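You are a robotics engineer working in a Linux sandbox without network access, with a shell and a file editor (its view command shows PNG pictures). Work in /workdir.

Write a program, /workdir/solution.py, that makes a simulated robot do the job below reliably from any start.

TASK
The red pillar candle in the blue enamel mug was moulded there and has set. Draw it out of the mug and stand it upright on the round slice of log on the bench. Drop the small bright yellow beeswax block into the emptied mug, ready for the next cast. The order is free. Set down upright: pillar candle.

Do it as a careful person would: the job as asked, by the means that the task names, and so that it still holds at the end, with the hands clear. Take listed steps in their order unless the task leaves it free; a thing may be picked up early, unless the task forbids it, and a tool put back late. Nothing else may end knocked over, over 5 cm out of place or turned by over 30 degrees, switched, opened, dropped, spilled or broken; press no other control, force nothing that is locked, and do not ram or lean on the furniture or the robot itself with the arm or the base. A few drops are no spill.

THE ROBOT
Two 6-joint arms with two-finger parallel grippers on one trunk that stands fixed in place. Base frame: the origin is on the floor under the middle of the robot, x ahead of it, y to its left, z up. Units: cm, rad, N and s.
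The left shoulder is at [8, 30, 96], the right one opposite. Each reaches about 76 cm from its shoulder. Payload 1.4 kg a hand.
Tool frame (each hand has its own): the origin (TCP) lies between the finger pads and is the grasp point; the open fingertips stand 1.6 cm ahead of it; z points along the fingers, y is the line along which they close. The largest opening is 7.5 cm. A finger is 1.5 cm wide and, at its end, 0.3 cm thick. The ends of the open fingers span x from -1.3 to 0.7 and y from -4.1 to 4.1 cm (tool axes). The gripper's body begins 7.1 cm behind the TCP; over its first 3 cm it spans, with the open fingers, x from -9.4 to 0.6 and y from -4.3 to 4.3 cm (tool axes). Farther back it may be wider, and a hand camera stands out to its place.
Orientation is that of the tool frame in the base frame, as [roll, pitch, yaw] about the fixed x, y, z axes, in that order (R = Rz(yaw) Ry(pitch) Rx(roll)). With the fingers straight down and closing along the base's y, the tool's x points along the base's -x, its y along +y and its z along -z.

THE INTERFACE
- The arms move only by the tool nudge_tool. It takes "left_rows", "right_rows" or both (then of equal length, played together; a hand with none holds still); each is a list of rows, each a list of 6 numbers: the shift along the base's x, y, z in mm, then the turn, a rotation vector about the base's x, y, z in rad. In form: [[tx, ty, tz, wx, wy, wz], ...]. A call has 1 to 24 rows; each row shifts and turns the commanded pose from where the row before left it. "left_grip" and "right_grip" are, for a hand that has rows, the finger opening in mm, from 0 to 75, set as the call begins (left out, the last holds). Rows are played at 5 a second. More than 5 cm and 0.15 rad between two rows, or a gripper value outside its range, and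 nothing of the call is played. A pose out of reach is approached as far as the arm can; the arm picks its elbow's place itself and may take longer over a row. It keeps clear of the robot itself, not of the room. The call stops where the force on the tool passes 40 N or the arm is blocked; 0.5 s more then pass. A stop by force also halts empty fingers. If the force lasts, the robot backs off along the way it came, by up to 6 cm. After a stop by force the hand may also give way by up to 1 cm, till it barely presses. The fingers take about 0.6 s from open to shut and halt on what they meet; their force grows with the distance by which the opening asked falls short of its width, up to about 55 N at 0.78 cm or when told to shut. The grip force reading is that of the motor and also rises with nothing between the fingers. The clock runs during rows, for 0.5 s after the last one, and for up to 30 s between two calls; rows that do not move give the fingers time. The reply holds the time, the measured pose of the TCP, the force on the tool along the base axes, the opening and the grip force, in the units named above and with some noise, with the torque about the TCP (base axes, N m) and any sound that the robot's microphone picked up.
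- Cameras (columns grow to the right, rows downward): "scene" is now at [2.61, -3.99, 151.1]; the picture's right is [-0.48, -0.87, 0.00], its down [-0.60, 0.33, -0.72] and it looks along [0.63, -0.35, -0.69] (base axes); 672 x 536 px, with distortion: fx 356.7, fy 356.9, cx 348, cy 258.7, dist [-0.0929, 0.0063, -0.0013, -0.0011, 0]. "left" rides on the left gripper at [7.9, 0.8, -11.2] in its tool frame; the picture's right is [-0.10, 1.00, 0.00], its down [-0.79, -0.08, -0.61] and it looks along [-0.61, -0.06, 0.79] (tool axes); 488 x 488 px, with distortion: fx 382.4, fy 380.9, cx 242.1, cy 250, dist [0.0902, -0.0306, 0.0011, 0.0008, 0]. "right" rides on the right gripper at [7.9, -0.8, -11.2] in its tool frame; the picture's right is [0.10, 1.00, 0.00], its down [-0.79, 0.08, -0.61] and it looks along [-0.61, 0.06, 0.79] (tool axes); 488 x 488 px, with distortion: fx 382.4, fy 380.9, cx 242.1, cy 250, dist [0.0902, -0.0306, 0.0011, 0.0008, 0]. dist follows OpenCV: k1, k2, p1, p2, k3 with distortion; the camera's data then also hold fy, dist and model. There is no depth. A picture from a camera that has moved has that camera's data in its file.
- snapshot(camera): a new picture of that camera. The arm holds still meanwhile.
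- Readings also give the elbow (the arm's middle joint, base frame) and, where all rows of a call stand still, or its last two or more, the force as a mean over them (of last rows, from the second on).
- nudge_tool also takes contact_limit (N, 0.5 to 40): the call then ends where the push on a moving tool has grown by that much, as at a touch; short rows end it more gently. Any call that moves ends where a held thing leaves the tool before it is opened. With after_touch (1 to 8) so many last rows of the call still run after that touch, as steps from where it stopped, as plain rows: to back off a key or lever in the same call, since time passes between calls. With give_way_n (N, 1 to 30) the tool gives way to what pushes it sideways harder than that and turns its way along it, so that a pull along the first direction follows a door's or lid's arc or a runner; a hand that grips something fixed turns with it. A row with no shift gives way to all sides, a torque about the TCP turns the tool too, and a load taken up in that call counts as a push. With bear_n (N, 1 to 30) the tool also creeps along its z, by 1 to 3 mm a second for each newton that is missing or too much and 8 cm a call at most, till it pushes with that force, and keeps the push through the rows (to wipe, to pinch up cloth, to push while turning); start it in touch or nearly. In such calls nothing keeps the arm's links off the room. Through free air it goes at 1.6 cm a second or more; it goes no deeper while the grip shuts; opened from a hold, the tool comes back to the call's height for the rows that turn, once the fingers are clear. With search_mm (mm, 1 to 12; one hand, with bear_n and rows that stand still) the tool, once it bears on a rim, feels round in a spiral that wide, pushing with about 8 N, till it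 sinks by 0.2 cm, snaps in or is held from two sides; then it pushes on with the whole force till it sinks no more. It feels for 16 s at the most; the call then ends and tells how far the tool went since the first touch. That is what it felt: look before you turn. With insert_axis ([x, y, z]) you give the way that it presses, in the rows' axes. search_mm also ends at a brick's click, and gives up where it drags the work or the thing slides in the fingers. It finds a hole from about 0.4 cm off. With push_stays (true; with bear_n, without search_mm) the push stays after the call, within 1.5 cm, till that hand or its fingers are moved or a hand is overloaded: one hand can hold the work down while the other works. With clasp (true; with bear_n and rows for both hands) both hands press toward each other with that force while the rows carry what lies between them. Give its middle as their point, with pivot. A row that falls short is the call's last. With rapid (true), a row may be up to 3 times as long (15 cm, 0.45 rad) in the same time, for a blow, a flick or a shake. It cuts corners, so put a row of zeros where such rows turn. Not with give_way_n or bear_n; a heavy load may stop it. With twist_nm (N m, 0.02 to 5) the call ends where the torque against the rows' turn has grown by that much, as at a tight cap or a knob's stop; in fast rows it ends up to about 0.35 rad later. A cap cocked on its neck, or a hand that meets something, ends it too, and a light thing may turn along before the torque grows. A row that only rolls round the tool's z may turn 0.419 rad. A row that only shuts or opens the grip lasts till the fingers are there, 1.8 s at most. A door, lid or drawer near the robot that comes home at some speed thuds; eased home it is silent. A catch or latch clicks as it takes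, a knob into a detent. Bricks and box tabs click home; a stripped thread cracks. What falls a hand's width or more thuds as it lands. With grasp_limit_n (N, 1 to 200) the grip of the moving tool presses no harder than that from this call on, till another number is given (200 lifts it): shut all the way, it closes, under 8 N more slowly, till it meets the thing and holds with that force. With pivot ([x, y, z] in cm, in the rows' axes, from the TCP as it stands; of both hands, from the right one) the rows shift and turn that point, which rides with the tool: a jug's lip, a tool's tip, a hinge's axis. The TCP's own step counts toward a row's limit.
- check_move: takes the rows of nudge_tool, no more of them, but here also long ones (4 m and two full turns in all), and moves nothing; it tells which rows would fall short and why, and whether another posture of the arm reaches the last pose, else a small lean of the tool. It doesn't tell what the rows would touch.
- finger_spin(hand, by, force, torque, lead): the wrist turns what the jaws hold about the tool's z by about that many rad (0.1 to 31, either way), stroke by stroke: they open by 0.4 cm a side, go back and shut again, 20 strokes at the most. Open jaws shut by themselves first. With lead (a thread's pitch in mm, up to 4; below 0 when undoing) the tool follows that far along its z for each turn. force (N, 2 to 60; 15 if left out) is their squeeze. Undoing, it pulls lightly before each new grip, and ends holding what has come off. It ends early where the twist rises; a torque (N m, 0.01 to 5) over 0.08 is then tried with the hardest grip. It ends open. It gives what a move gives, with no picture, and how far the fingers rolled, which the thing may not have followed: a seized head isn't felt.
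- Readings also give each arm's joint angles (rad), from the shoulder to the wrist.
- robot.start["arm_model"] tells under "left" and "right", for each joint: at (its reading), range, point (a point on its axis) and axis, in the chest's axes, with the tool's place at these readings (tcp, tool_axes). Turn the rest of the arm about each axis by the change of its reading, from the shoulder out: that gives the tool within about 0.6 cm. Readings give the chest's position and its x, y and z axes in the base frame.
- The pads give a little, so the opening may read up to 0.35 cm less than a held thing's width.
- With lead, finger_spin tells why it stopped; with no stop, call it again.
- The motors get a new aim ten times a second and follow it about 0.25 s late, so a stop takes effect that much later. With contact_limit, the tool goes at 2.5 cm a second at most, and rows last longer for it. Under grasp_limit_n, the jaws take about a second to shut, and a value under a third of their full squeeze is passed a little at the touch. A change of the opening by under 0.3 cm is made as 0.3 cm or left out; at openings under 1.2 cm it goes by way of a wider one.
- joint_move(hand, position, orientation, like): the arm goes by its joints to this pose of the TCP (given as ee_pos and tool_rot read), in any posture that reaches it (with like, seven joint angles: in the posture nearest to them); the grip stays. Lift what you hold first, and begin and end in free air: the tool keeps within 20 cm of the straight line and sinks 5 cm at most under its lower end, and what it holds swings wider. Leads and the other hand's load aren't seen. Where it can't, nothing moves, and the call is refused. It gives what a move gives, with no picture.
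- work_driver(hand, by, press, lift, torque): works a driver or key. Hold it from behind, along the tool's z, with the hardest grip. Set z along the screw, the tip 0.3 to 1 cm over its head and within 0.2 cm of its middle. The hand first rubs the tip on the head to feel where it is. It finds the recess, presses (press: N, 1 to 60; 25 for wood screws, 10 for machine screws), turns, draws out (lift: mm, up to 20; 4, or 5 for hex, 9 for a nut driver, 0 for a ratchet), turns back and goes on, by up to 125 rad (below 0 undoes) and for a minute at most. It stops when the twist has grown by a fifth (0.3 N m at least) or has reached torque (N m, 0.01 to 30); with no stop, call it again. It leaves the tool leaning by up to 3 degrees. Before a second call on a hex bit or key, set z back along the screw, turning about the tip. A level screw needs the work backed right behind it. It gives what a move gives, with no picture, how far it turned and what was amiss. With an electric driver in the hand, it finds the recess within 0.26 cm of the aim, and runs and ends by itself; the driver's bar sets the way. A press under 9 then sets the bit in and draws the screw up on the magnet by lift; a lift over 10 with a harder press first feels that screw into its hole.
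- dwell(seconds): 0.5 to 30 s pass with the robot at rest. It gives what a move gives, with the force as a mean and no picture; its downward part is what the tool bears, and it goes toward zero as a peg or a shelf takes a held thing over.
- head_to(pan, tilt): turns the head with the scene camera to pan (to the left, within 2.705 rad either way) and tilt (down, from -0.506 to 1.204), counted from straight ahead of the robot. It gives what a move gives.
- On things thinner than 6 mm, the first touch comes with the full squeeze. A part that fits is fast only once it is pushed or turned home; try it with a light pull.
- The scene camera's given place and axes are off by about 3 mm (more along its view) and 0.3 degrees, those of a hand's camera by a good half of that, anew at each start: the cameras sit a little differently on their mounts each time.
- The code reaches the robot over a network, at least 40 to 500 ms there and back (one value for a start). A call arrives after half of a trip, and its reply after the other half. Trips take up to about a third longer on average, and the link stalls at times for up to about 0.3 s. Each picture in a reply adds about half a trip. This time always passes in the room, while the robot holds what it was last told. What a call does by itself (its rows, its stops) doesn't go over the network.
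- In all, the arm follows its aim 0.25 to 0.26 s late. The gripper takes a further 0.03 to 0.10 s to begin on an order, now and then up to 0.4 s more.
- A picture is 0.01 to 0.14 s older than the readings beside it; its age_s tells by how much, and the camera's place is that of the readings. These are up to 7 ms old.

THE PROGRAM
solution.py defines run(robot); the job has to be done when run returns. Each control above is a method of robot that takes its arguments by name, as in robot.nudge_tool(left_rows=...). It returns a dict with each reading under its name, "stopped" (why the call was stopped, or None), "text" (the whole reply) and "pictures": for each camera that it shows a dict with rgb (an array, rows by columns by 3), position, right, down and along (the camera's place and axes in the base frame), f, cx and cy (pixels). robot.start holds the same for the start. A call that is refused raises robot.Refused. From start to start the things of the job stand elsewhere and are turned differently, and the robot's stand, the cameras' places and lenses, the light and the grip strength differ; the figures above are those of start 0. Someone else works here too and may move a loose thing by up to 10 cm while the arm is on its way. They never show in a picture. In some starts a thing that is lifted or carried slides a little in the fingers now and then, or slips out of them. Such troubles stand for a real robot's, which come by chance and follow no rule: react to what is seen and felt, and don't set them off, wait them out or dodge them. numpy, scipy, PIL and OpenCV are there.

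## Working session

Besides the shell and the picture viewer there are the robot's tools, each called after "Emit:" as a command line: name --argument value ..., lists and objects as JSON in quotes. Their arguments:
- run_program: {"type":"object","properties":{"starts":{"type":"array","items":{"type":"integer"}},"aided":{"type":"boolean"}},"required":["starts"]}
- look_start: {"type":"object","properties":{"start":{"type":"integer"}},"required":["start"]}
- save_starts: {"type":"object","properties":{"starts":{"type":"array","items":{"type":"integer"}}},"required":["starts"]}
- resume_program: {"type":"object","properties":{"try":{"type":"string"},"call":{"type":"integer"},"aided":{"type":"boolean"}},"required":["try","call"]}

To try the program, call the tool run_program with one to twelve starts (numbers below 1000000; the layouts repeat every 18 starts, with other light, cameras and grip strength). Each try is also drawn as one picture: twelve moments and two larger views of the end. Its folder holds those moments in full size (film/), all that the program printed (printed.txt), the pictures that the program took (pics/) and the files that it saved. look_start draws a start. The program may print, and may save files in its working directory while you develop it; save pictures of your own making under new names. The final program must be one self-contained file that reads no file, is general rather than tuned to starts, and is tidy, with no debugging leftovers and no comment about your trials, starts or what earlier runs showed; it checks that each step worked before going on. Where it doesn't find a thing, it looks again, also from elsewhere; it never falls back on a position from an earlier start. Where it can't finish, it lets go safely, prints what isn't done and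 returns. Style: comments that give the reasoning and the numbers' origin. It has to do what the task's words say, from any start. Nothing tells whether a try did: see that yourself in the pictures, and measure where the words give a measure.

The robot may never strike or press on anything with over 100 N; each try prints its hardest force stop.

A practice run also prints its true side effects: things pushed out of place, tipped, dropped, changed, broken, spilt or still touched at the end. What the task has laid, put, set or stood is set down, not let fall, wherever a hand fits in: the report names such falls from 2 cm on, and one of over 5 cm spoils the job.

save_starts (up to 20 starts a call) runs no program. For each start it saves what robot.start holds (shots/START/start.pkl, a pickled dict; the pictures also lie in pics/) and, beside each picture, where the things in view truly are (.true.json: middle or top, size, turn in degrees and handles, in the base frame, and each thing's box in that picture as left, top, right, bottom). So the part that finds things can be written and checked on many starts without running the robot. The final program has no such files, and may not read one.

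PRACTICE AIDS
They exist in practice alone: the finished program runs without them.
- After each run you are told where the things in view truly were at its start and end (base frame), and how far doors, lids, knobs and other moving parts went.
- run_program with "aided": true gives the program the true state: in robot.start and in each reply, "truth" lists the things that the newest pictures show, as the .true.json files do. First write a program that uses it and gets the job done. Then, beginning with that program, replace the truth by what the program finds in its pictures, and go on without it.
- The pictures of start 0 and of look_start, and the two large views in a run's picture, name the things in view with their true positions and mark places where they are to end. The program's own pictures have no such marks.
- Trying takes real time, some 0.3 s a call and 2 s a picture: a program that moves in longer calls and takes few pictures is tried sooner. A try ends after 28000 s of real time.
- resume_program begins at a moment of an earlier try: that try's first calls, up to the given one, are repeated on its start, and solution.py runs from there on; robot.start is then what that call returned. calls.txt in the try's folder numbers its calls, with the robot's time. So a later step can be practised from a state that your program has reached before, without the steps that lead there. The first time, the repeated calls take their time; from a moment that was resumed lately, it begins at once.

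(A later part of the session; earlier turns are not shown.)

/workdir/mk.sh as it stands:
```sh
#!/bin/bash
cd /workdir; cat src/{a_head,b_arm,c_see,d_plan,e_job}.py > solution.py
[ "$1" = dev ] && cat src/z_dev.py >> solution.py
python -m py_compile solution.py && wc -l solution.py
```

View /workdir/end_b.png

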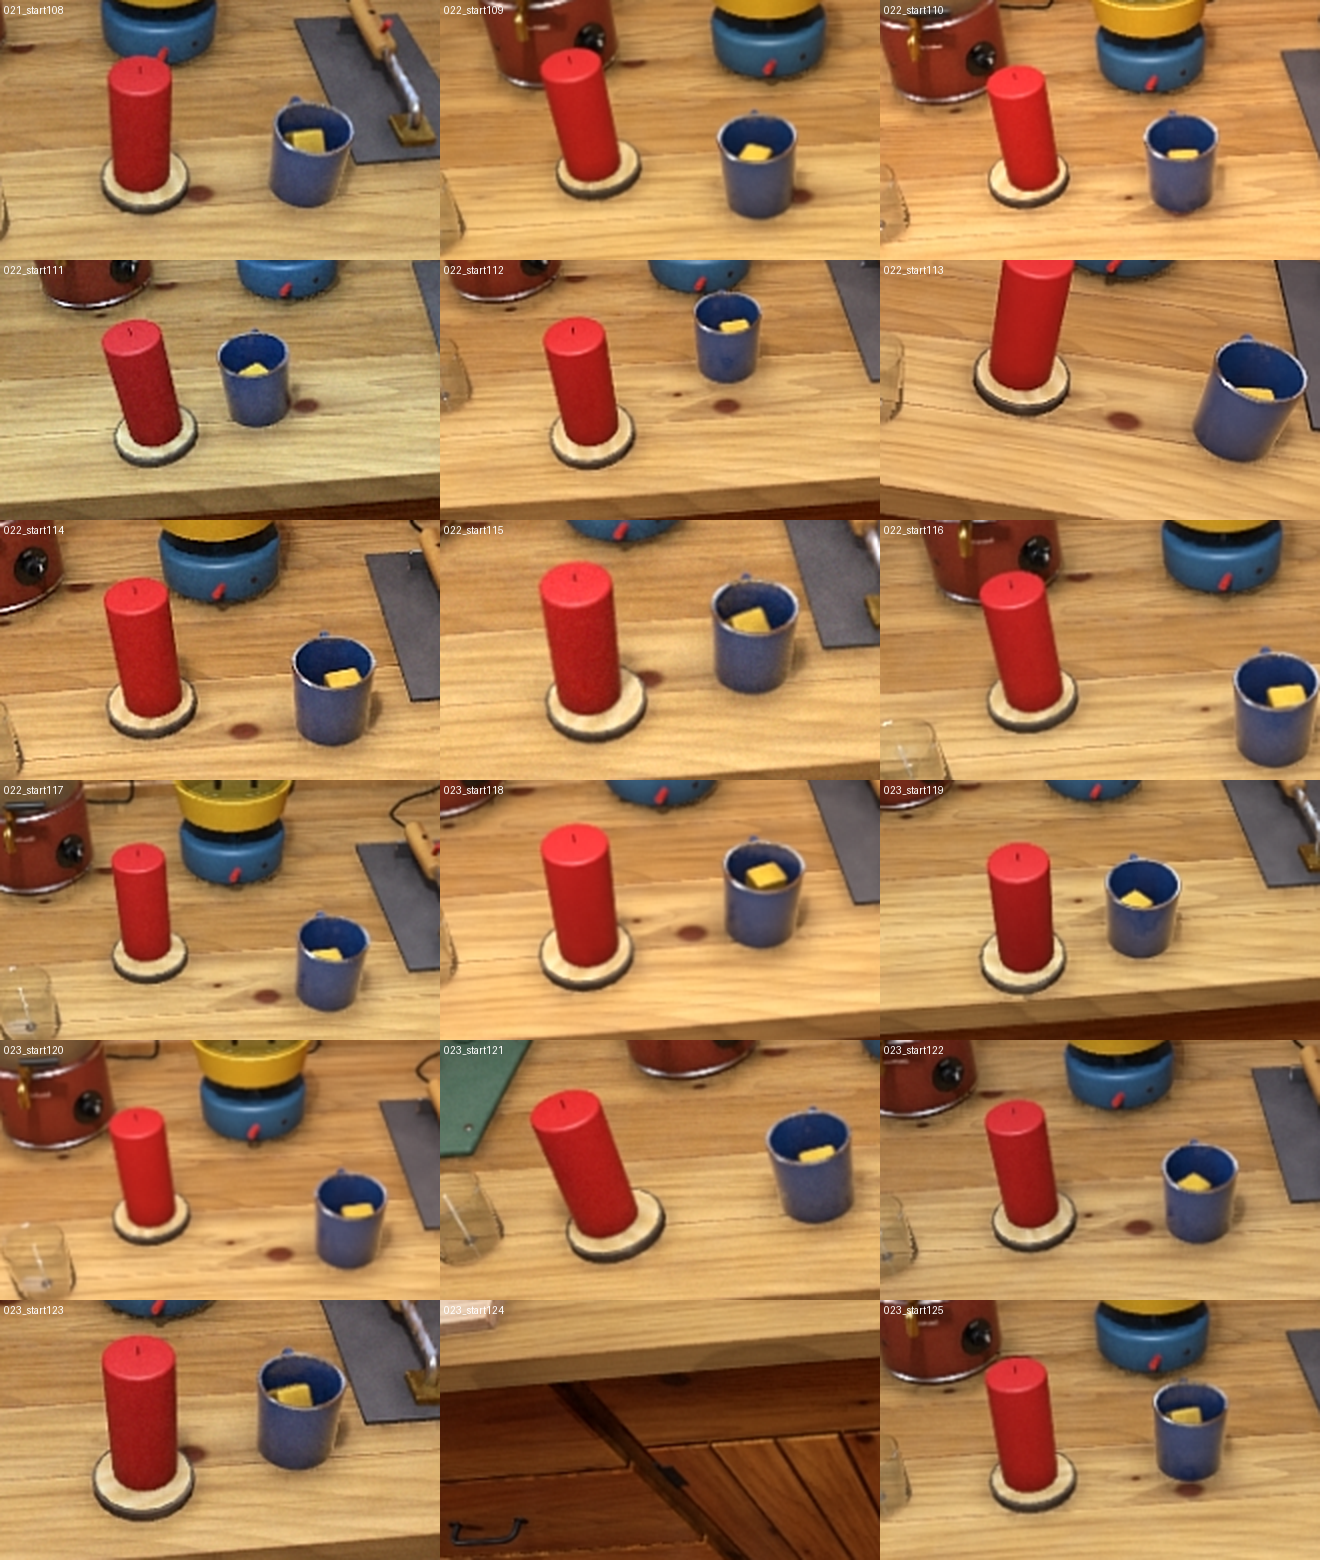

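View /workdir/runs/023_start118/film.png

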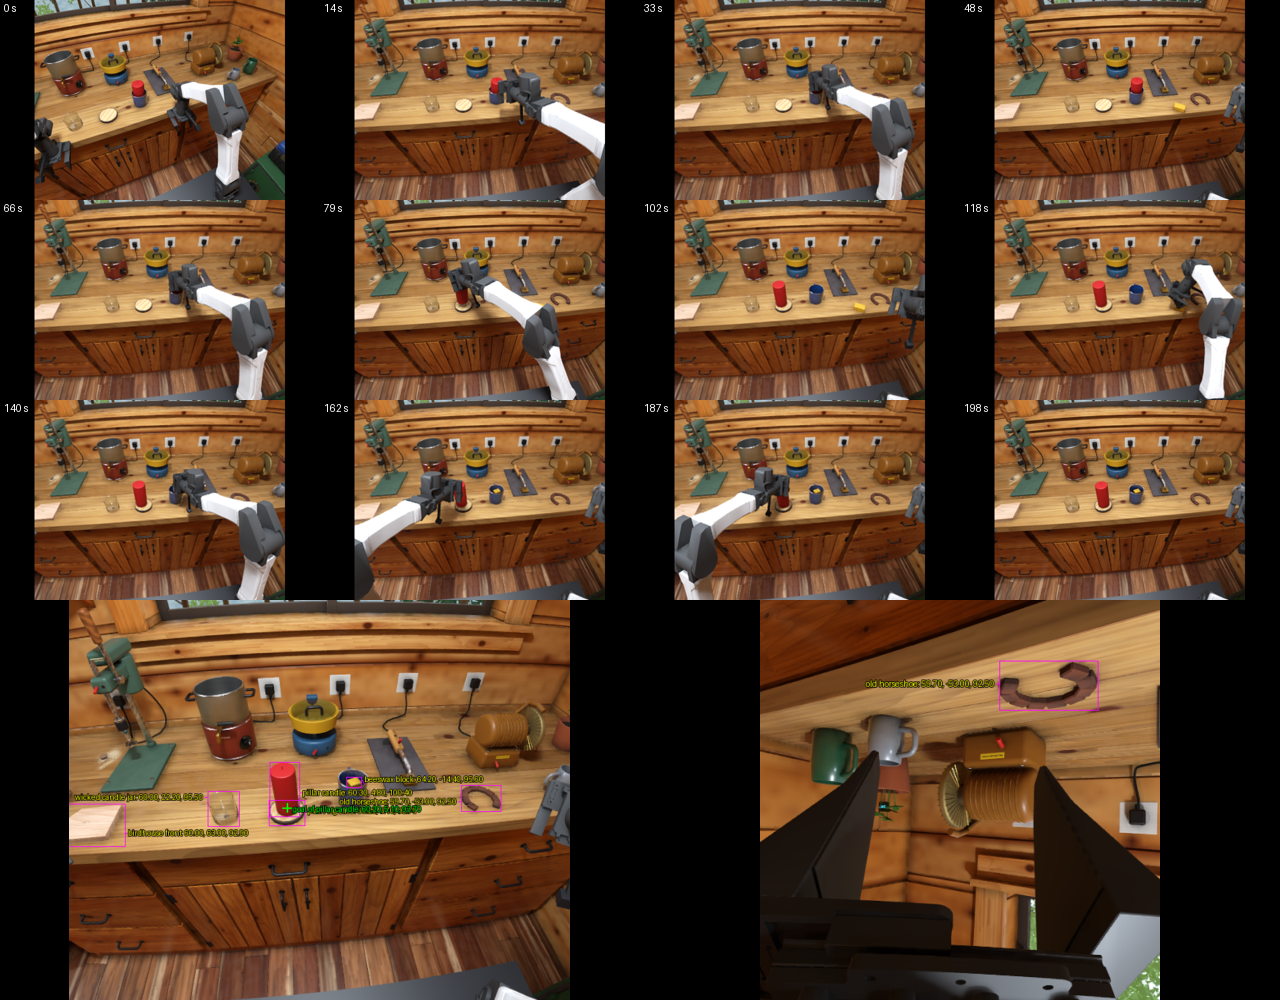

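```bash
cd /workdir && for d in runs/02[123]_start*; do echo $d $(ls $d/pics | grep scene.png | tr '\n' ' ' | sed 's/_scene.png//g') heads=$(grep -c head_to $d/calls.txt) jm=$(grep -c joint_move $d/calls.txt); done; cat runs/023_start124/printed.txt; tail -12 runs/023_start124/calls.txt
```

```text
runs/021_start108 000 005 027 040 077 heads=1 jm=0
runs/022_start109 000 005 031 045 073 heads=1 jm=0
runs/022_start110 000 005 029 042 074 heads=1 jm=1
runs/022_start111 000 005 028 048 060 090 heads=1 jm=1
runs/022_start112 000 005 026 041 070 heads=1 jm=0
runs/022_start113 000 005 030 049 081 083 heads=2 jm=0
runs/022_start114 000 005 027 039 071 heads=1 jm=0
runs/022_start115 000 005 027 041 071 heads=1 jm=0
runs/022_start116 000 005 026 040 076 093 105 heads=1 jm=0
runs/022_start117 000 005 027 045 079 heads=1 jm=0
runs/023_start118 000 005 034 056 071 103 119 131 heads=1 jm=1
runs/023_start119 000 005 026 041 078 heads=1 jm=0
runs/023_start120 000 005 029 043 076 095 107 heads=1 jm=0
runs/023_start121 000 005 028 043 074 heads=1 jm=0
runs/023_start122 000 005 030 042 078 heads=1 jm=0
runs/023_start123 000 005 028 044 087 heads=1 jm=0
runs/023_start124 000 005 028 040 076 078 080 082 heads=4 jm=0
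runs/023_start125 000 005 039 056 074 100 126 heads=1 jm=0
Done: the candle stands on the log and the block is in the mug.
57 89.7 s nudge_tool
58 91.4 s nudge_tool
59 93.0 s nudge_tool
60 94.6 s nudge_tool
61 98.5 s nudge_tool
62 98.5 s snapshot
63 100.1 s head_to
64 100.2 s snapshot
65 102.0 s head_to
66 102.1 s snapshot
67 103.8 s head_to
68 103.8 s snapshot
```

View /workdir/runs/023_start124/film.png

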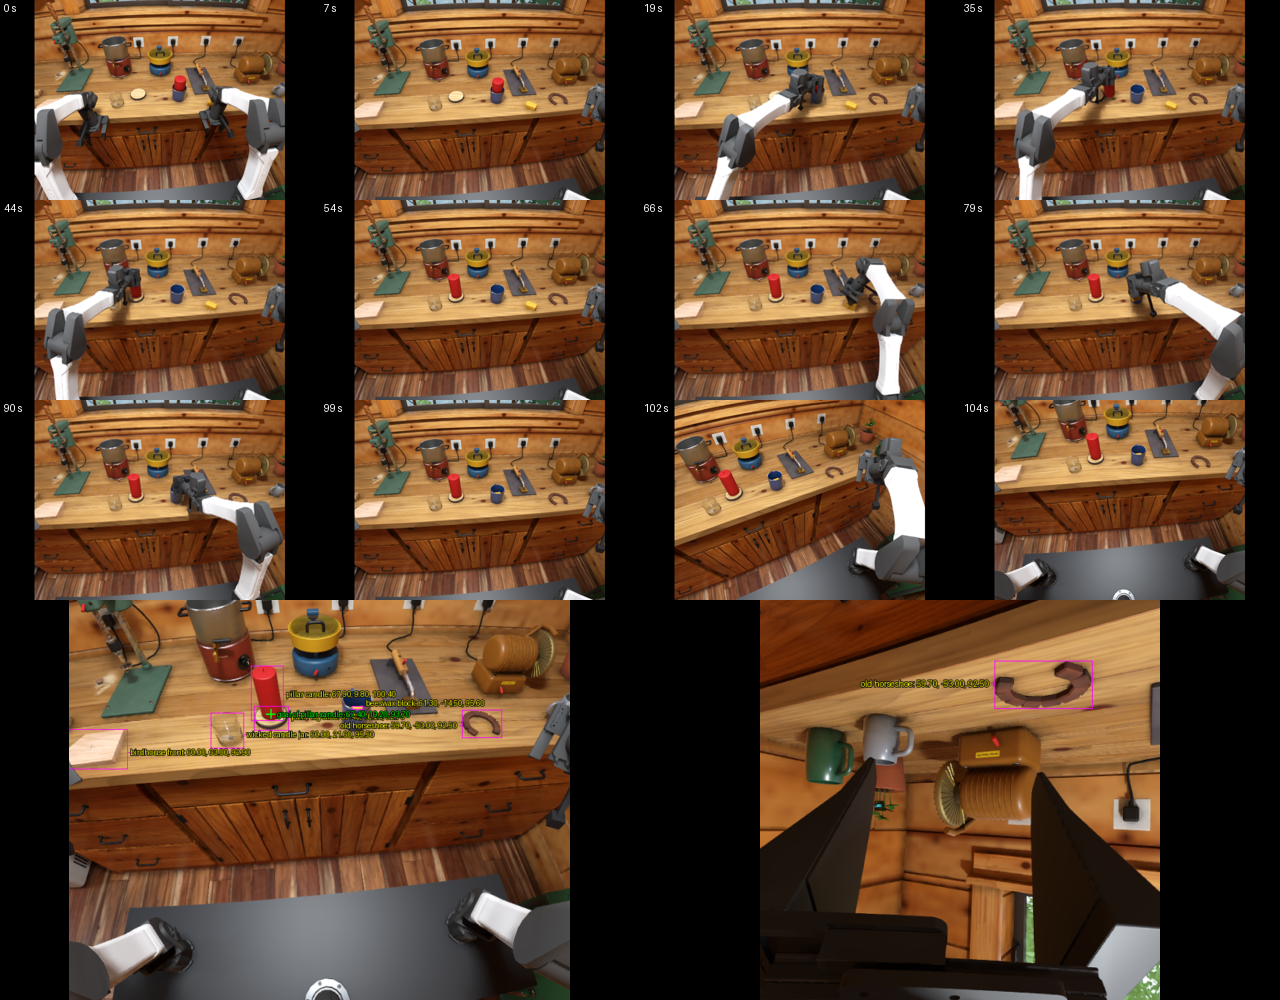

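Emit:
run_program --starts '[5021,17334,48207,93118,120455,233871,341902,408766,577143,650028,781539,902614]' --aided false

```text
start 5021: the program ran to its end; ended at 166 s after 106 calls; force stops 0; side effects: none; picture: runs/024_start5021/film.png
truly, at the start (base frame, cm): pillar candle middle [72.6, -12.0, 99.6], turned -90.0 degrees; plain log slice middle [70.4, 6.5, 92.7], turned 105.0 degrees; beeswax block middle [60.8, -30.9, 93.5], turned 85.0 degrees; wicked candle jar middle [69.6, 24.0, 95.5], turned -90.0 degrees; birdhouse front middle [65.0, 58.0, 92.9], turned 2.0 degrees; old horseshoe middle [64.7, -58.0, 92.5], turned -90.0 degrees; enamel mug middle [74.5, -12.0, 96.3], turned 0.0 degrees
truly, at the end (base frame, cm): pillar candle middle [70.7, 6.4, 100.4], turned -65.0 degrees; plain log slice middle [70.4, 6.5, 92.7], turned 105.0 degrees; beeswax block middle [71.3, -11.6, 95.6], turned 26.0 degrees; camp mug top [72.5, -12.0, 92.6], turned 0.0 degrees; birdhouse front middle [65.0, 58.0, 92.9], turned 2.0 degrees; old horseshoe middle [64.7, -58.0, 92.5], turned -90.0 degrees
truly, parts that move: tumbler lid turns from 0 (shut) to 100 (open) degrees: -0 at the start, -0 to -0 on the way, -0 at the end; craft drawer slides from 0 (shut) to 420 (open) mm: 0 at the start, 0 to 0 on the way, 0 at the end; wax spigot turns from 0 (shut) to 80 (open) degrees: 0 at the start, 0 to 0 on the way, 0 at the end; wax melter dial turns from 0 (shut) to 90 (open) degrees: 0 at the start, 0 to 0 on the way, 0 at the end; tumbler switch turns from 0 (shut) to 50 (open) degrees: 0 at the start, 0 to 0 on the way, 0 at the end; branding iron switch turns from 0 (shut) to 50 (open) degrees: -0 at the start, -0 to -0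 on the way, -0 at the end; wire wheel switch turns from 0 (shut) to 50 (open) degrees: -0 at the start, -0 to -0 on the way, -0 at the end
Done: the candle stands on the log and the block is in the mug.

start 17334: the program ran to its end; ended at 92 s after 63 calls; force stops 0; side effects: none; picture: runs/024_start17334/film.png
truly, at the start (base frame, cm): pillar candle middle [58.0, -23.1, 99.6], turned -90.0 degrees; plain log slice middle [59.9, -5.5, 92.7], turned 13.0 degrees; beeswax block middle [55.1, -35.5, 93.5], turned -56.0 degrees; enamel mug middle [59.9, -23.1, 96.3], turned 0.0 degrees; wicked candle jar middle [55.0, 12.9, 95.5], turned -90.0 degrees; birdhouse front middle [55.0, 58.0, 92.9], turned 2.0 degrees; old horseshoe middle [54.7, -58.0, 92.5], turned -90.0 degrees
truly, at the end (base frame, cm): pillar candle middle [60.4, -5.4, 100.4], turned -73.0 degrees; plain log slice middle [59.9, -5.5, 92.7], turned 13.0 degrees; beeswax block middle [57.9, -22.5, 95.9], turned 12.0 degrees; birdhouse front middle [55.0, 58.0, 92.9], turned 2.0 degrees; old horseshoe middle [54.7, -58.0, 92.5], turned -90.0 degrees; enamel mug middle [59.8, -23.0, 96.3], turned 1.0 degrees; birch block middle [55.0, 78.0, 94.5], turned -86.0 degrees; wicked candle jar middle [55.0, 12.9, 95.5], turned -90.0 degrees; wire wheel switch middle [67.0, -70.0, 95.0], turned to -0.0 degrees (shut 0.0, open 50.0)
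truly, parts that move: wire wheel switch turns from 0 (shut) to 50 (open) degrees: -0 at the start, -0 to -0 on the way, -0 at the end; tumbler lid turns from 0 (shut) to 100 (open) degrees: -0 at the start, -0 to -0 on the way, -0 at the end; branding iron switch turns from 0 (shut) to 50 (open) degrees: -0 at the start, -0 to -0 on the way, -0 at the end; tumbler switch turns from 0 (shut) to 50 (open) degrees: 0 at the start, 0 to 0 on the way, 0 at the end; craft drawer slides from 0 (shut) to 420 (open) mm: 0 at the start, 0 to 0 on the way, 0 at the end; wax melter dial turns from 0 (shut) to 90 (open) degrees: 0 at the start, 0 to 0 on the way, 0 at the end; wax spigot turns from 0 (shut) to 80 (open) degrees: 0 at the start, 0 to 0 on the way, 0 at the end
Done: the candle stands on the log and the block is in the mug.

start 48207: the program ran to its end; ended at 94 s after 63 calls; force stops 0; side effects: none; picture: runs/024_start48207/film.png
truly, at the start (base frame, cm): pillar candle middle [68.0, 4.6, 99.6], turned -90.0 degrees; plain log slice middle [63.7, 16.9, 92.7], turned -124.0 degrees; beeswax block middle [59.7, -23.1, 93.5], turned 43.0 degrees; enamel mug middle [69.9, 4.6, 96.3], turned 0.0 degrees; birdhouse front middle [65.0, 68.0, 92.9], turned 2.0 degrees
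truly, at the end (base frame, cm): pillar candle middle [63.9, 16.8, 100.4], turned -80.0 degrees; plain log slice middle [63.7, 16.9, 92.7], turned -124.0 degrees; beeswax block middle [67.0, 5.0, 95.6], turned 24.0 degrees; wicked candle jar middle [65.0, 40.6, 95.5], turned -90.0 degrees; old horseshoe middle [64.7, -48.0, 92.5], turned -90.0 degrees; birdhouse front middle [65.0, 68.0, 92.9], turned 2.0 degrees
truly, parts that move: wax spigot turns from 0 (shut) to 80 (open) degrees: 0 at the start, 0 to 0 on the way, 0 at the end; craft drawer slides from 0 (shut) to 420 (open) mm: 0 at the start, 0 to 0 on the way, 0 at the end; wax melter dial turns from 0 (shut) to 90 (open) degrees: 0 at the start, 0 to 0 on the way, 0 at the end; tumbler lid turns from 0 (shut) to 100 (open) degrees: -0 at the start, -0 to -0 on the way, -0 at the end; branding iron switch turns from 0 (shut) to 50 (open) degrees: -0 at the start, -0 to -0 on the way, -0 at the end; wire wheel switch turns from 0 (shut) to 50 (open) degrees: -0 at the start, -0 to -0 on the way, -0 at the end; tumbler switch turns from 0 (shut) to 50 (open) degrees: 0 at the start, 0 to 0 on the way, 0 at the end
Done: the candle stands on the log and the block is in the mug.

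start 93118: the program ran to its end; ended at 148 s after 94 calls; force stops 0; side effects: none; picture: runs/024_start93118/film.png
truly, at the start (base frame, cm): pillar candle middle [70.4, -7.0, 99.6], turned -90.0 degrees; plain log slice middle [58.8, 9.8, 92.7], turned -162.0 degrees; beeswax block middle [59.0, -12.6, 93.5], turned -173.0 degrees; wicked candle jar middle [67.4, 29.0, 95.5], turned -90.0 degrees; beeswax block middle [68.6, 32.0, 73.0], turned -98.0 degrees; beeswax block middle [68.5, 23.1, 73.0], turned -100.0 degrees; beeswax block middle [68.5, 41.1, 73.0], turned -100.0 degrees; birdhouse front middle [60.0, 63.0, 92.9], turned 2.0 degrees; enamel mug middle [72.3, -7.0, 96.3], turned 0.0 degrees; electric branding iron middle [79.2, -33.0, 95.6], turned 0.0 degrees; craft drawer middle [73.3, 6.0, 74.5], slid to 0.0 (shut 0.0, open 42.0)
truly, at the end (base frame, cm): pillar candle middle [59.3, 9.7, 100.4], turned -64.0 degrees; plain log slice middle [58.8, 9.8, 92.7], turned -162.0 degrees; beeswax block middle [70.5, -6.8, 95.8], turned -157.0 degrees; old horseshoe middle [59.7, -53.0, 92.5], turned -90.0 degrees; birdhouse front middle [60.0, 63.0, 92.9], turned 2.0 degrees; wicked candle jar middle [67.4, 29.0, 95.5], turned -90.0 degrees
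truly, parts that move: craft drawer slides from 0 (shut) to 420 (open) mm: 0 at the start, 0 to 0 on the way, 0 at the end; tumbler lid turns from 0 (shut) to 100 (open) degrees: -0 at the start, -0 to -0 on the way, -0 at the end; wax spigot turns from 0 (shut) to 80 (open) degrees: 0 at the start, 0 to 0 on the way, 0 at the end; wax melter dial turns from 0 (shut) to 90 (open) degrees: 0 at the start, 0 to 0 on the way, 0 at the end
Looking again: the right arm stopped: stopped in row 7 (right hand): the held thing left the tool; the commanded pose is now the measured one
Looking again: the right arm stopped: stopped in row 7 (right hand): the held thing left the tool; the commanded pose is now the measured one
Done: the candle stands on the log and the block is in the mug.

start 120455: the program ran to its end; ended at 168 s after 106 calls; force stops 0; side effects: none; picture: runs/024_start120455/film.png
truly, at the start (base frame, cm): pillar candle middle [72.6, -12.0, 99.6], turned -90.0 degrees; plain log slice middle [70.4, 6.5, 92.7], turned 105.0 degrees; beeswax block middle [60.8, -30.9, 93.5], turned 85.0 degrees; wicked candle jar middle [69.6, 24.0, 95.5], turned -90.0 degrees; birdhouse front middle [65.0, 58.0, 92.9], turned 2.0 degrees; old horseshoe middle [64.7, -58.0, 92.5], turned -90.0 degrees; enamel mug middle [74.5, -12.0, 96.3], turned 0.0 degrees
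truly, at the end (base frame, cm): pillar candle middle [69.9, 6.5, 100.4], turned -70.0 degrees; plain log slice middle [70.4, 6.5, 92.7], turned 105.0 degrees; beeswax block middle [71.7, -13.0, 95.6], turned 173.0 degrees; birdhouse front middle [65.0, 58.0, 92.9], turned 2.0 degrees; old horseshoe middle [64.7, -58.0, 92.5], turned -90.0 degrees
truly, parts that move: tumbler lid turns from 0 (shut) to 100 (open) degrees: -0 at the start, -0 to -0 on the way, -0 at the end; craft drawer slides from 0 (shut) to 420 (open) mm: 0 at the start, 0 to 0 on the way, 0 at the end; wax spigot turns from 0 (shut) to 80 (open) degrees: 0 at the start, 0 to 0 on the way, 0 at the end; wax melter dial turns from 0 (shut) to 90 (open) degrees: 0 at the start, 0 to 0 on the way, 0 at the end; tumbler switch turns from 0 (shut) to 50 (open) degrees: 0 at the start, 0 to 0 on the way, 0 at the end; branding iron switch turns from 0 (shut) to 50 (open) degrees: -0 at the start, -0 to -0 on the way, -0 at the end
Done: the candle stands on the log and the block is in the mug.

start 233871: the program ran to its end; ended at 329 s after 183 calls; force stops 1, the hardest at 40 N; side effects: none; picture: runs/024_start233871/film.png
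truly, at the start (base frame, cm): pillar candle middle [63.0, -17.1, 99.6], turned -90.0 degrees; plain log slice middle [59.0, -1.4, 92.7], turned -65.0 degrees; beeswax block middle [57.3, -27.0, 93.5], turned -142.0 degrees; wicked candle jar middle [60.0, 18.9, 95.5], turned -90.0 degrees; enamel mug middle [64.9, -17.1, 96.3], turned 0.0 degrees; beeswax block middle [68.6, 32.0, 73.0], turned -98.0 degrees; beeswax block middle [68.5, 23.1, 73.0], turned -100.0 degrees; beeswax block middle [68.5, 41.1, 73.0], turned -100.0 degrees; beeswax block middle [68.3, 14.2, 73.0], turned -97.0 degrees; electric branding iron middle [79.2, -33.0, 95.6], turned 0.0 degrees; craft drawer middle [73.3, 6.0, 74.5], slid to 0.0 (shut 0.0, open 42.0)
truly, at the end (base frame, cm): pillar candle middle [59.2, -1.6, 100.4], turned -77.0 degrees; plain log slice middle [59.0, -1.4, 92.7], turned -66.0 degrees; beeswax block middle [62.4, -16.1, 95.6], turned -151.0 degrees; old horseshoe middle [59.7, -53.0, 92.5], turned -90.0 degrees; birdhouse front middle [60.0, 63.0, 92.9], turned 2.0 degrees; wicked candle jar middle [60.0, 18.9, 95.5], turned -90.0 degrees
truly, parts that move: craft drawer slides from 0 (shut) to 420 (open) mm: 0 at the start, 0 to 0 on the way, 0 at the end; wire wheel switch turns from 0 (shut) to 50 (open) degrees: -0 at the start, -0 to -0 on the way, -0 at the end; branding iron switch turns from 0 (shut) to 50 (open) degrees: -0 at the start, -0 to -0 on the way, -0 at the end; tumbler switch turns from 0 (shut) to 50 (open) degrees: 0 at the start, 0 to 0 on the way, 0 at the end; tumbler lid turns from 0 (shut) to 100 (open) degrees: -0 at the start, -0 to -0 on the way, -0 at the end; wax melter dial turns from 0 (shut) to 90 (open) degrees: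 0 at the start, 0 to 0 on the way, 0 at the end; wax spigot turns from 0 (shut) to 80 (open) degrees: 0 at the start, 0 to 0 on the way, 0 at the end
Looking again: the right arm stopped: stopped in row 5 (right hand): the held thing left the tool; the commanded pose is now the measured one
Looking again: the fingers missed the block
Looking again: the fingers missed the block
Looking again: the right arm stopped: stopped in row 2 (right hand): the force on the tool passed its limit at 40 N (the readings are from after the stop); the commanded pose is now the measured one
Looking again: the fingers missed the block
Done: the candle stands on the log and the block is in the mug.

start 341902: the program ran to its end; ended at 91 s after 59 calls; force stops 0; side effects: none; picture: runs/024_start341902/film.png
truly, at the start (base frame, cm): pillar candle middle [63.0, -13.8, 99.6], turned -90.0 degrees; plain log slice middle [60.2, 5.1, 92.7], turned -35.0 degrees; wicked candle jar middle [60.0, 22.2, 95.5], turned -90.0 degrees; enamel mug middle [64.9, -13.8, 96.3], turned 0.0 degrees; birdhouse front middle [60.0, 63.0, 92.9], turned 2.0 degrees; electric branding iron middle [79.2, -33.0, 95.6], turned 0.0 degrees; craft drawer middle [73.3, 6.0, 74.5], slid to 0.0 (shut 0.0, open 42.0); branding iron switch middle [82.0, -33.0, 99.4], turned to -0.0 degrees (shut 0.0, open 50.0)
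truly, at the end (base frame, cm): pillar candle middle [60.7, 5.6, 100.4], turned -73.0 degrees; plain log slice middle [60.2, 5.1, 92.7], turned -35.0 degrees; beeswax block middle [63.3, -15.0, 95.6], turned -7.0 degrees; old horseshoe middle [59.7, -53.0, 92.5], turned -90.0 degrees; birdhouse front middle [60.0, 63.0, 92.9], turned 2.0 degrees; wicked candle jar middle [60.0, 22.2, 95.5], turned -90.0 degrees
truly, parts that move: craft drawer slides from 0 (shut) to 420 (open) mm: 0 at the start, 0 to 0 on the way, 0 at the end; branding iron switch turns from 0 (shut) to 50 (open) degrees: -0 at the start, -0 to -0 on the way, -0 at the end; tumbler switch turns from 0 (shut) to 50 (open) degrees: 0 at the start, 0 to 0 on the way, 0 at the end; tumbler lid turns from 0 (shut) to 100 (open) degrees: -0 at the start, -0 to -0 on the way, -0 at the end; wax melter dial turns from 0 (shut) to 90 (open) degrees: 0 at the start, 0 to 0 on the way, 0 at the end; wax spigot turns from 0 (shut) to 80 (open) degrees: 0 at the start, 0 to 0 on the way, 0 at the end; wire wheel switch turns from 0 (shut) to 50 (open) degrees: -0 at the start, -0 to -0 on the way, -0 at the end
Done: the candle stands on the log and the block is in the mug.

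start 408766: the program ran to its end; ended at 91 s after 58 calls; force stops 0; side effects: none; picture: runs/024_start408766/film.png
truly, at the start (base frame, cm): pillar candle middle [70.4, -7.0, 99.6], turned -90.0 degrees; plain log slice middle [58.8, 9.8, 92.7], turned -162.0 degrees; beeswax block middle [59.0, -12.6, 93.5], turned -173.0 degrees; wicked candle jar middle [67.4, 29.0, 95.5], turned -90.0 degrees; beeswax block middle [68.6, 32.0, 73.0], turned -98.0 degrees; beeswax block middle [68.5, 23.1, 73.0], turned -100.0 degrees; beeswax block middle [68.5, 41.1, 73.0], turned -100.0 degrees; beeswax block middle [68.3, 14.2, 73.0], turned -97.0 degrees; birdhouse front middle [60.0, 63.0, 92.9], turned 2.0 degrees; enamel mug middle [72.3, -7.0, 96.3], turned 0.0 degrees; electric branding iron middle [79.2, -33.0, 95.6], turned 0.0 degrees; craft drawer middle [73.3, 6.0, 74.5], slid to 0.0 (shut 0.0, open 42.0)
truly, at the end (base frame, cm): pillar candle middle [59.4, 9.7, 100.4], turned -61.0 degrees; plain log slice middle [58.8, 9.8, 92.7], turned -162.0 degrees; beeswax block middle [70.7, -7.0, 95.7], turned -156.0 degrees; old horseshoe middle [59.7, -53.0, 92.5], turned -90.0 degrees; birdhouse front middle [60.0, 63.0, 92.9], turned 2.0 degrees; wicked candle jar middle [67.4, 29.0, 95.5], turned -90.0 degrees
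truly, parts that move: craft drawer slides from 0 (shut) to 420 (open) mm: 0 at the start, 0 to 0 on the way, 0 at the end; tumbler lid turns from 0 (shut) to 100 (open) degrees: -0 at the start, -0 to -0 on the way, -0 at the end; wax spigot turns from 0 (shut) to 80 (open) degrees: 0 at the start, 0 to 0 on the way, 0 at the end; wax melter dial turns from 0 (shut) to 90 (open) degrees: 0 at the start, 0 to 0 on the way, 0 at the end; wire wheel switch turns from 0 (shut) to 50 (open) degrees: -0 at the start, -0 to -0 on the way, -0 at the end
Done: the candle stands on the log and the block is in the mug.

start 577143: the program ran to its end; ended at 133 s after 76 calls; force stops 0; side effects: none; picture: runs/024_start577143/film.png
truly, at the start (base frame, cm): pillar candle middle [63.0, -18.8, 99.6], turned -90.0 degrees; plain log slice middle [71.1, 3.0, 92.7], turned 80.0 degrees; beeswax block middle [55.7, -28.3, 93.5], turned 82.0 degrees; wicked candle jar middle [60.0, 17.2, 95.5], turned -90.0 degrees; enamel mug middle [64.9, -18.8, 96.3], turned 0.0 degrees; beeswax block middle [68.6, 27.0, 73.0], turned -98.0 degrees; beeswax block middle [68.5, 36.1, 73.0], turned -100.0 degrees; birdhouse front middle [60.0, 58.0, 92.9], turned 2.0 degrees; beeswax block middle [68.5, 18.1, 73.0], turned -100.0 degrees; old horseshoe middle [59.7, -58.0, 92.5], turned -90.0 degrees; electric branding iron middle [79.2, -38.0, 95.6], turned 0.0 degrees
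truly, at the end (base frame, cm): pillar candle middle [71.5, 3.1, 100.4], turned -74.0 degrees; plain log slice middle [71.1, 3.0, 92.7], turned 80.0 degrees; beeswax block middle [62.4, -17.4, 95.6], turned 36.0 degrees; birdhouse front middle [60.0, 58.0, 92.9], turned 2.0 degrees; old horseshoe middle [59.7, -58.0, 92.5], turned -90.0 degrees; birch block middle [60.0, 78.0, 94.5], turned -86.0 degrees; wicked candle jar middle [60.0, 17.2, 95.5], turned -90.0 degrees; enamel mug middle [64.8, -18.7, 96.3], turned 0.0 degrees
truly, parts that move: tumbler lid turns from 0 (shut) to 100 (open) degrees: -0 at the start, -0 to -0 on the way, -0 at the end; craft drawer slides from 0 (shut) to 420 (open) mm: 0 at the start, 0 to 0 on the way, 0 at the end; branding iron switch turns from 0 (shut) to 50 (open) degrees: -0 at the start, -0 to -0 on the way, -0 at the end; wax melter dial turns from 0 (shut) to 90 (open) degrees: 0 at the start, 0 to 0 on the way, 0 at the end; wax spigot turns from 0 (shut) to 80 (open) degrees: 0 at the start, 0 to 0 on the way, 0 at the end
Looking again: the right arm stopped: stopped in row 6 (right hand): the held thing left the tool; the commanded pose is now the measured one
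Done: the candle stands on the log and the block is in the mug.

start 650028: the program ran to its end; ended at 95 s after 59 calls; force stops 0; side effects: none; picture: runs/024_start650028/film.png
truly, at the start (base frame, cm): pillar candle middle [63.0, -14.5, 99.6], turned -90.0 degrees; plain log slice middle [70.4, 9.6, 92.7], turned 0.0 degrees; beeswax block middle [55.6, -39.4, 93.5], turned -134.0 degrees; wicked candle jar middle [60.0, 21.5, 95.5], turned -90.0 degrees; enamel mug middle [64.9, -14.5, 96.3], turned 0.0 degrees; beeswax block middle [68.6, 32.0, 73.0], turned -98.0 degrees; beeswax block middle [68.5, 23.1, 73.0], turned -100.0 degrees; beeswax block middle [68.5, -22.1, 73.0], turned -94.0 degrees; beeswax block middle [68.5, 41.1, 73.0], turned -100.0 degrees; birdhouse front middle [60.0, 63.0, 92.9], turned 2.0 degrees; electric branding iron middle [79.2, -33.0, 95.6], turned 0.0 degrees; craft drawer middle [73.3, 6.0, 74.5], slid to 0.0 (shut 0.0, open 42.0)
truly, at the end (base frame, cm): pillar candle middle [70.8, 9.8, 100.4], turned -70.0 degrees; plain log slice middle [70.4, 9.6, 92.7], turned 0.0 degrees; beeswax block middle [62.0, -14.9, 95.6], turned -170.0 degrees; old horseshoe middle [59.7, -53.0, 92.5], turned -90.0 degrees; birdhouse front middle [60.0, 63.0, 92.9], turned 2.0 degrees; wicked candle jar middle [60.0, 21.5, 95.5], turned -90.0 degrees
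truly, parts that move: craft drawer slides from 0 (shut) to 420 (open) mm: 0 at the start, 0 to 0 on the way, 0 at the end; tumbler lid turns from 0 (shut) to 100 (open) degrees: -0 at the start, -0 to -0 on the way, -0 at the end; wax spigot turns from 0 (shut) to 80 (open) degrees: 0 at the start, 0 to 0 on the way, 0 at the end; wax melter dial turns from 0 (shut) to 90 (open) degrees: 0 at the start, 0 to 0 on the way, 0 at the end; wire wheel switch turns from 0 (shut) to 50 (open) degrees: -0 at the start, -0 to -0 on the way, -0 at the end; wire brush wheel turns from 0 (shut) to 360 (open) degrees: 0 at the start, 0 to 0 on the way, 0 at the end; tumbler switch turns from 0 (shut) to 50 (open) degrees: 0 at the start, 0 to 0 on the way, 0 at the end; branding iron switch turns from 0 (shut) to 50 (open) degrees: -0 at the start, -0 to -0 on the way, -0 at the end
Done: the candle stands on the log and the block is in the mug.

start 781539: the program ran to its end; ended at 167 s after 111 calls; force stops 1, the hardest at 40 N; side effects: none; picture: runs/024_start781539/film.png
truly, at the start (base frame, cm): pillar candle middle [63.0, -17.1, 99.6], turned -90.0 degrees; plain log slice middle [59.0, -1.4, 92.7], turned -65.0 degrees; beeswax block middle [57.3, -27.0, 93.5], turned -142.0 degrees; wicked candle jar middle [60.0, 18.9, 95.5], turned -90.0 degrees; enamel mug middle [64.9, -17.1, 96.3], turned 0.0 degrees; beeswax block middle [68.6, 32.0, 73.0], turned -98.0 degrees; beeswax block middle [68.5, 23.1, 73.0], turned -100.0 degrees; beeswax block middle [68.5, 41.1, 73.0], turned -100.0 degrees; birdhouse front middle [60.0, 63.0, 92.9], turned 2.0 degrees; electric branding iron middle [79.2, -33.0, 95.6], turned 0.0 degrees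; craft drawer middle [73.3, 6.0, 74.5], slid to 0.0 (shut 0.0, open 42.0)
truly, at the end (base frame, cm): pillar candle middle [59.4, -1.5, 100.4], turned -74.0 degrees; plain log slice middle [59.0, -1.4, 92.7], turned -66.0 degrees; beeswax block middle [63.5, -15.9, 95.9], turned -167.0 degrees; old horseshoe middle [59.7, -53.0, 92.5], turned -90.0 degrees; birdhouse front middle [60.0, 63.0, 92.9], turned 2.0 degrees; wicked candle jar middle [60.0, 18.9, 95.5], turned -90.0 degrees
truly, parts that move: craft drawer slides from 0 (shut) to 420 (open) mm: 0 at the start, 0 to 0 on the way, 0 at the end; tumbler lid turns from 0 (shut) to 100 (open) degrees: -0 at the start, -0 to -0 on the way, -0 at the end; branding iron switch turns from 0 (shut) to 50 (open) degrees: -0 at the start, -0 to -0 on the way, -0 at the end; wax melter dial turns from 0 (shut) to 90 (open) degrees: 0 at the start, 0 to 0 on the way, 0 at the end; wax spigot turns from 0 (shut) to 80 (open) degrees: 0 at the start, 0 to 0 on the way, 0 at the end; wire wheel switch turns from 0 (shut) to 50 (open) degrees: -0 at the start, -0 to -0 on the way, -0 at the end; tumbler switch turns from 0 (shut) to 50 (open) degrees: 0 at the start, 0 to 0 on the way, 0 at the end
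Looking again: the fingers missed the block
Looking again: the right arm stopped: stopped in row 2 (right hand): the force on the tool passed its limit at 40 N (the readings are from after the stop); the commanded pose is now the measured one
Done: the candle stands on the log and the block is in the mug.

start 902614: the program ran to its end; ended at 98 s after 64 calls; force stops 0; side effects: none; picture: runs/024_start902614/film.png
truly, at the start (base frame, cm): pillar candle middle [70.4, -7.0, 99.6], turned -90.0 degrees; plain log slice middle [58.8, 9.8, 92.7], turned -162.0 degrees; beeswax block middle [59.0, -12.6, 93.5], turned -173.0 degrees; wicked candle jar middle [67.4, 29.0, 95.5], turned -90.0 degrees; beeswax block middle [68.6, 32.0, 73.0], turned -98.0 degrees; beeswax block middle [68.5, 23.1, 73.0], turned -100.0 degrees; beeswax block middle [68.5, 41.1, 73.0], turned -100.0 degrees; birdhouse front middle [60.0, 63.0, 92.9], turned 2.0 degrees; enamel mug middle [72.3, -7.0, 96.3], turned 0.0 degrees; electric branding iron middle [79.2, -33.0, 95.6], turned 0.0 degrees; craft drawer middle [73.3, 6.0, 74.5], slid to 0.0 (shut 0.0, open 42.0)
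truly, at the end (base frame, cm): pillar candle middle [58.9, 9.7, 100.4], turned -73.0 degrees; plain log slice middle [58.8, 9.8, 92.7], turned -162.0 degrees; beeswax block middle [70.5, -6.8, 95.8], turned -159.0 degrees; old horseshoe middle [59.7, -53.0, 92.5], turned -90.0 degrees; birdhouse front middle [60.0, 63.0, 92.9], turned 2.0 degrees; wicked candle jar middle [67.4, 29.0, 95.5], turned -90.0 degrees
truly, parts that move: craft drawer slides from 0 (shut) to 420 (open) mm: 0 at the start, 0 to 0 on the way, 0 at the end; tumbler lid turns from 0 (shut) to 100 (open) degrees: -0 at the start, -0 to -0 on the way, -0 at the end; wax melter dial turns from 0 (shut) to 90 (open) degrees: 0 at the start, 0 to 0 on the way, 0 at the end; wax spigot turns from 0 (shut) to 80 (open) degrees: 0 at the start, 0 to 0 on the way, 0 at the end; wire wheel switch turns from 0 (shut) to 50 (open) degrees: -0 at the start, -0 to -0 on the way, -0 at the end
Not done: the block is not in the mug (not found: mug, wax block)
```

```bash
cd /workdir && for s in 781539 233871; do echo == $s; ls runs/024_start$s/pics | grep png | tr '\n' ' ' | sed 's/.png//g'; echo; done; cat src/z_dev.py; cat rep.sh
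```

```text
== 781539
000_left 000_right 000_scene 005_scene 009_right 011_right 015_right 021_right 023_right 027_scene 028_right 041_scene 051_right 058_right 073_scene 083_right 094_scene 103_right 110_right 124_right 135_scene 
== 233871
000_left 000_right 000_scene 005_scene 009_right 011_right 015_right 021_right 032_scene 036_right 038_right 043_right 050_right 052_right 056_scene 057_right 069_scene 079_right 086_right 101_scene 110_right 117_right 131_scene 140_right 153_scene 162_right 168_right 182_scene 190_right 197_right 206_right 217_scene 

import pickle,sys
np.set_printoptions(precision=1,suppress=True,linewidth=190,legacy='1.25')
class Rec:
    def __init__(s,r): s.r=r; s.start=r.start; s.T={}; s.last=None; s.upd(r.start); s.n=0; s.t=0
    def upd(s,o):
        for t in o.get('truth',[]):
            if 'centre' in t and (t['centre'][2]>85 or t['name']!='beeswax block'): s.T[t['name']]=t
    def __getattr__(s,n):
        if n=='Refused': return s.r.Refused
        def f(**k):
            o=getattr(s.r,n)(**k); s.upd(o); s.n+=1
            if n=='snapshot': s.last=o; LOG.append(dict(n=s.n,tag=sys._getframe(2).f_code.co_name,cam=k['camera'],pic=o['pictures'][k['camera']],truth=dict(s.T)))
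            if o.get('stopped'): P('STOP',o['stopped'])
            for l in o.get('text','').split('\n'):
                if 'sound' in l.lower() or 'heard' in l.lower(): P('SND',l)
            return o
        return f
LOG=[]; OUT=open('out.txt','w',buffering=1); RR=[]
def P(*a): print(RR[0].n,*a,file=OUT)
def tru():
    T=RR[0].T
    if not T: return ''
    c=T['pillar candle']; m=T['enamel mug']; b=T.get('beeswax block')
    return f"C{np.array(c['centre'])-[0,0,7]}t{c['tilt']:.0f} M{(np.array(m['centre'])-1.93*level(np.radians(m['yaw'])))[:2]}y{m['yaw']:.0f} B{b and np.array(b['centre'])}t{b and b['tilt']} L{np.array(T['plain log slice']['centre'][:2])}"
_run=run; _match=match
def match(view,layer,clouds,pivot,ways,search,**k):
    f=_match(view,layer,clouds,pivot,ways,search,**k); who=sys._getframe(1).f_code.co_name
    if who in('align','sight_mug'):
        P('  fit',who,sys._getframe(2).f_code.co_name,search,f.shift,np.degrees(Rotation.from_matrix(f.turn).as_rotvec()).round(),f's{f.support:.2f}')
        LOG[-1].setdefault('fits',[]).append((view.position,view.axes,clouds,pivot,ways,f.amounts,k))
    return f
def wrap_(name,after):
    o=Job.__dict__[name]; st=isinstance(o,staticmethod); fn=o.__func__ if st else o
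    def g(*a,**k):
        try: r=fn(*a,**k)
        except Setback as e: P('  setback in',name,e); raise
        after(r,*a); return r
    setattr(Job,name,staticmethod(g) if st else g)
def sv(r,j):
    s=j.scene; P('survey C',s.candle,'M',None if s.mug is None else s.mug[:2],'B',s.block and s.block.centre,'L',None if s.log is None else s.log[:2],'fill',s.filled,'|',tru())
wrap_('survey',sv)
wrap_('check_hold',lambda r,p:P(f'  hold slid {r:.1f} below {p.below:.1f} foot',p.held(np.zeros(3)),'w',p.arm.reading[p.arm.side+'_width'],'|',tru()[:34]))
wrap_('take_candle',lambda r,j,p:P(f'  took {p.arm.side} pitch {np.degrees(p.pitch):.0f} below {p.below} tilt {p.tilt} sw {p.swerves} cost {p.cost:.0f} to',p.target,'bias',p.arm.bias[0]))
wrap_('take_block',lambda r,j,p:P(f'  took block {p.arm.side} size {p.size} op {p.opening} z',p.frame[:,2],f'drop {np.degrees(p.drop_pitch):.0f} lay {p.lay is not None} cost {p.cost:.0f} w',p.arm.reading[p.arm.side+'_width']))
def db(r,j,p,c):
    p.arm.look(); P('  release',p.arm.pose()[0],'|',tru())
wrap_('drop_block',db)
def run(robot):
    RR.append(Rec(robot))
    try: _run(RR[0])
    except Exception:
        import traceback; P('CRASH',traceback.format_exc()); print('CRASH')
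    finally: pickle.dump(LOG,open('log.pkl','wb'))
TR=open('trace.txt','w',buffering=1); _play=Arm.play
def play(a,path,*ar,**k):
    cmd=None
    try:
        oldr=a.recover
        def rs(): 
            nonlocal cmd; cmd=(a.command,a.posture,a.trim,a.push); oldr()
        a.recover=rs
        _play(a,path,*ar,**k)
    finally:
        a.__dict__.pop('recover',None)
        (cp,cf),po,tr,pu=cmd or (a.command,a.posture,a.trim,a.push)
        ee=np.array(a.reading[a.side+'_ee_pos']); fk,ff=a.chain(a.joints())[:2]; hd=turn(-a.heading_to(ee)*UP)
        i=lambda v:np.round(100*v).astype(int)
        print(RR[0].n,sys._getframe(1).f_code.co_name[:6],len(path),'el%.2f'%po[2],'err',i(po-a.joints()),'trim',i(tr),'push',np.round(pu).astype(int),'miss',hd@(a.chain(po)[0]-fk),'cmd-ee',hd@(cp-ee),'%.0fdeg'%np.degrees(np.linalg.norm(turn_between(ff,cf))),'fk-ee',hd@(fk-ee),'F',hd@a.reading[a.side+'_force'],'STOP' if cmd else '',file=TR)
Arm.play=play
#!/bin/bash
# short report of a dev run: ./rep.sh 018
cd /workdir; for d in runs/$1_*; do echo "== $d"; grep -E "STOP|SND|setback|CRASH|Error|release|slid [1-9]|slid 0.[1-9]|s0\.[0-7].*xx" $d/out.txt | sed 's/the commanded pose.*//; s/| C.*M\[/| M[/; s/ L\[.*//' | cut -c1-130; grep "fit align" $d/out.txt | awk '{s=substr($NF,2)+0; if (s<0.85) print}' | cut -c1-100; grep survey $d/out.txt | tail -1 | sed 's/.*fill/fill/'; done
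```

View /workdir/runs/024_start781539/film.png

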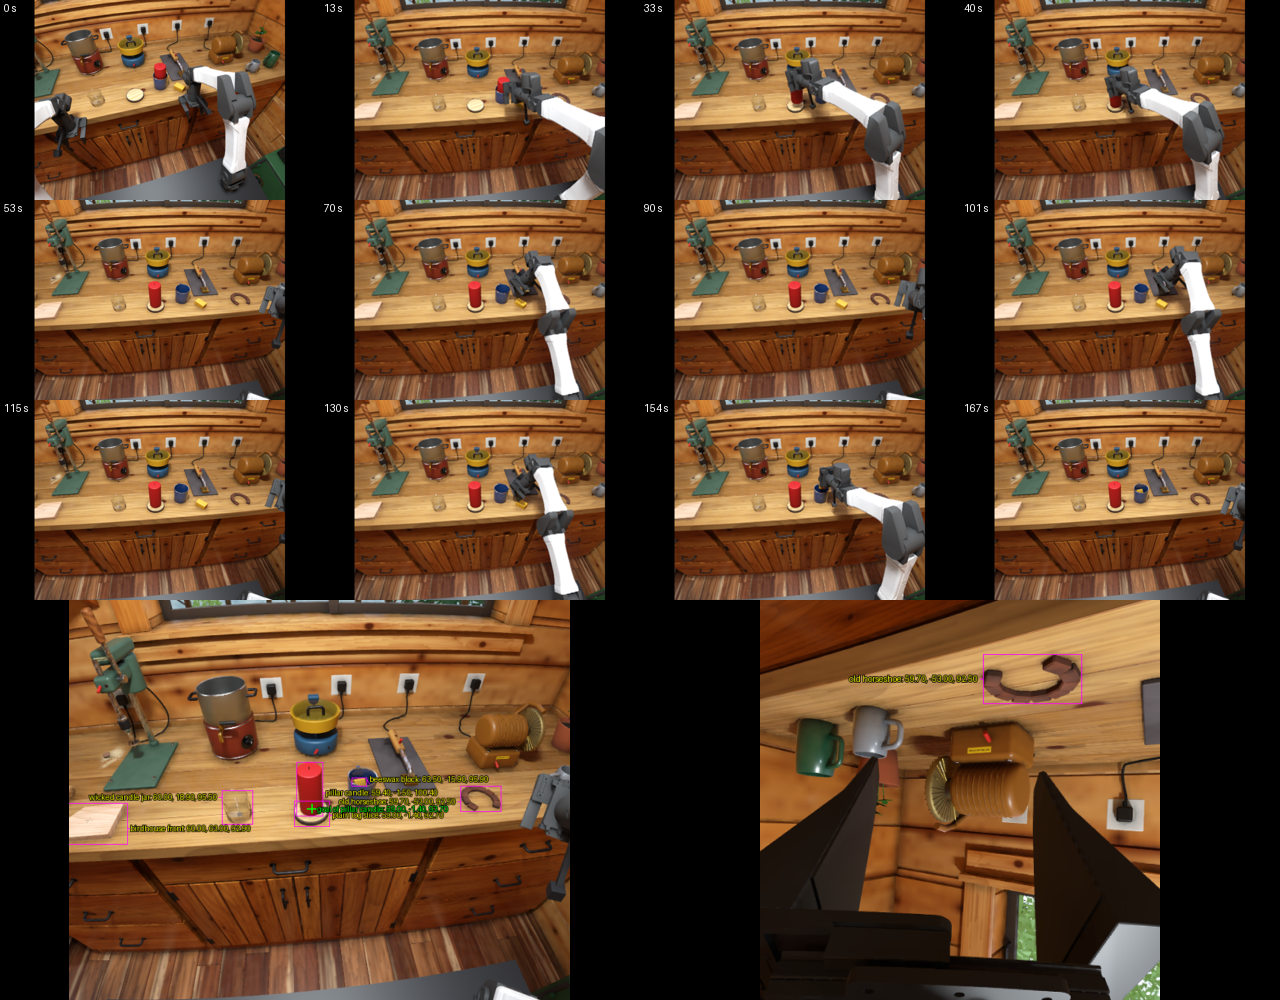

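```bash
cd /workdir && cp solution.py good_v3.py && ./mk.sh dev && python - <<'EOF'
from PIL import Image
d='runs/024_start781539/pics/'
n=['051','058','083','103','110']
o=Image.new('RGB',(300*5,300))
for i,k in enumerate(n): o.paste(Image.open(d+k+'_right.png').resize((300,300)),(300*i,0))
o.save('tmp_a.png')
EOF
```

```text
1377 solution.py
```

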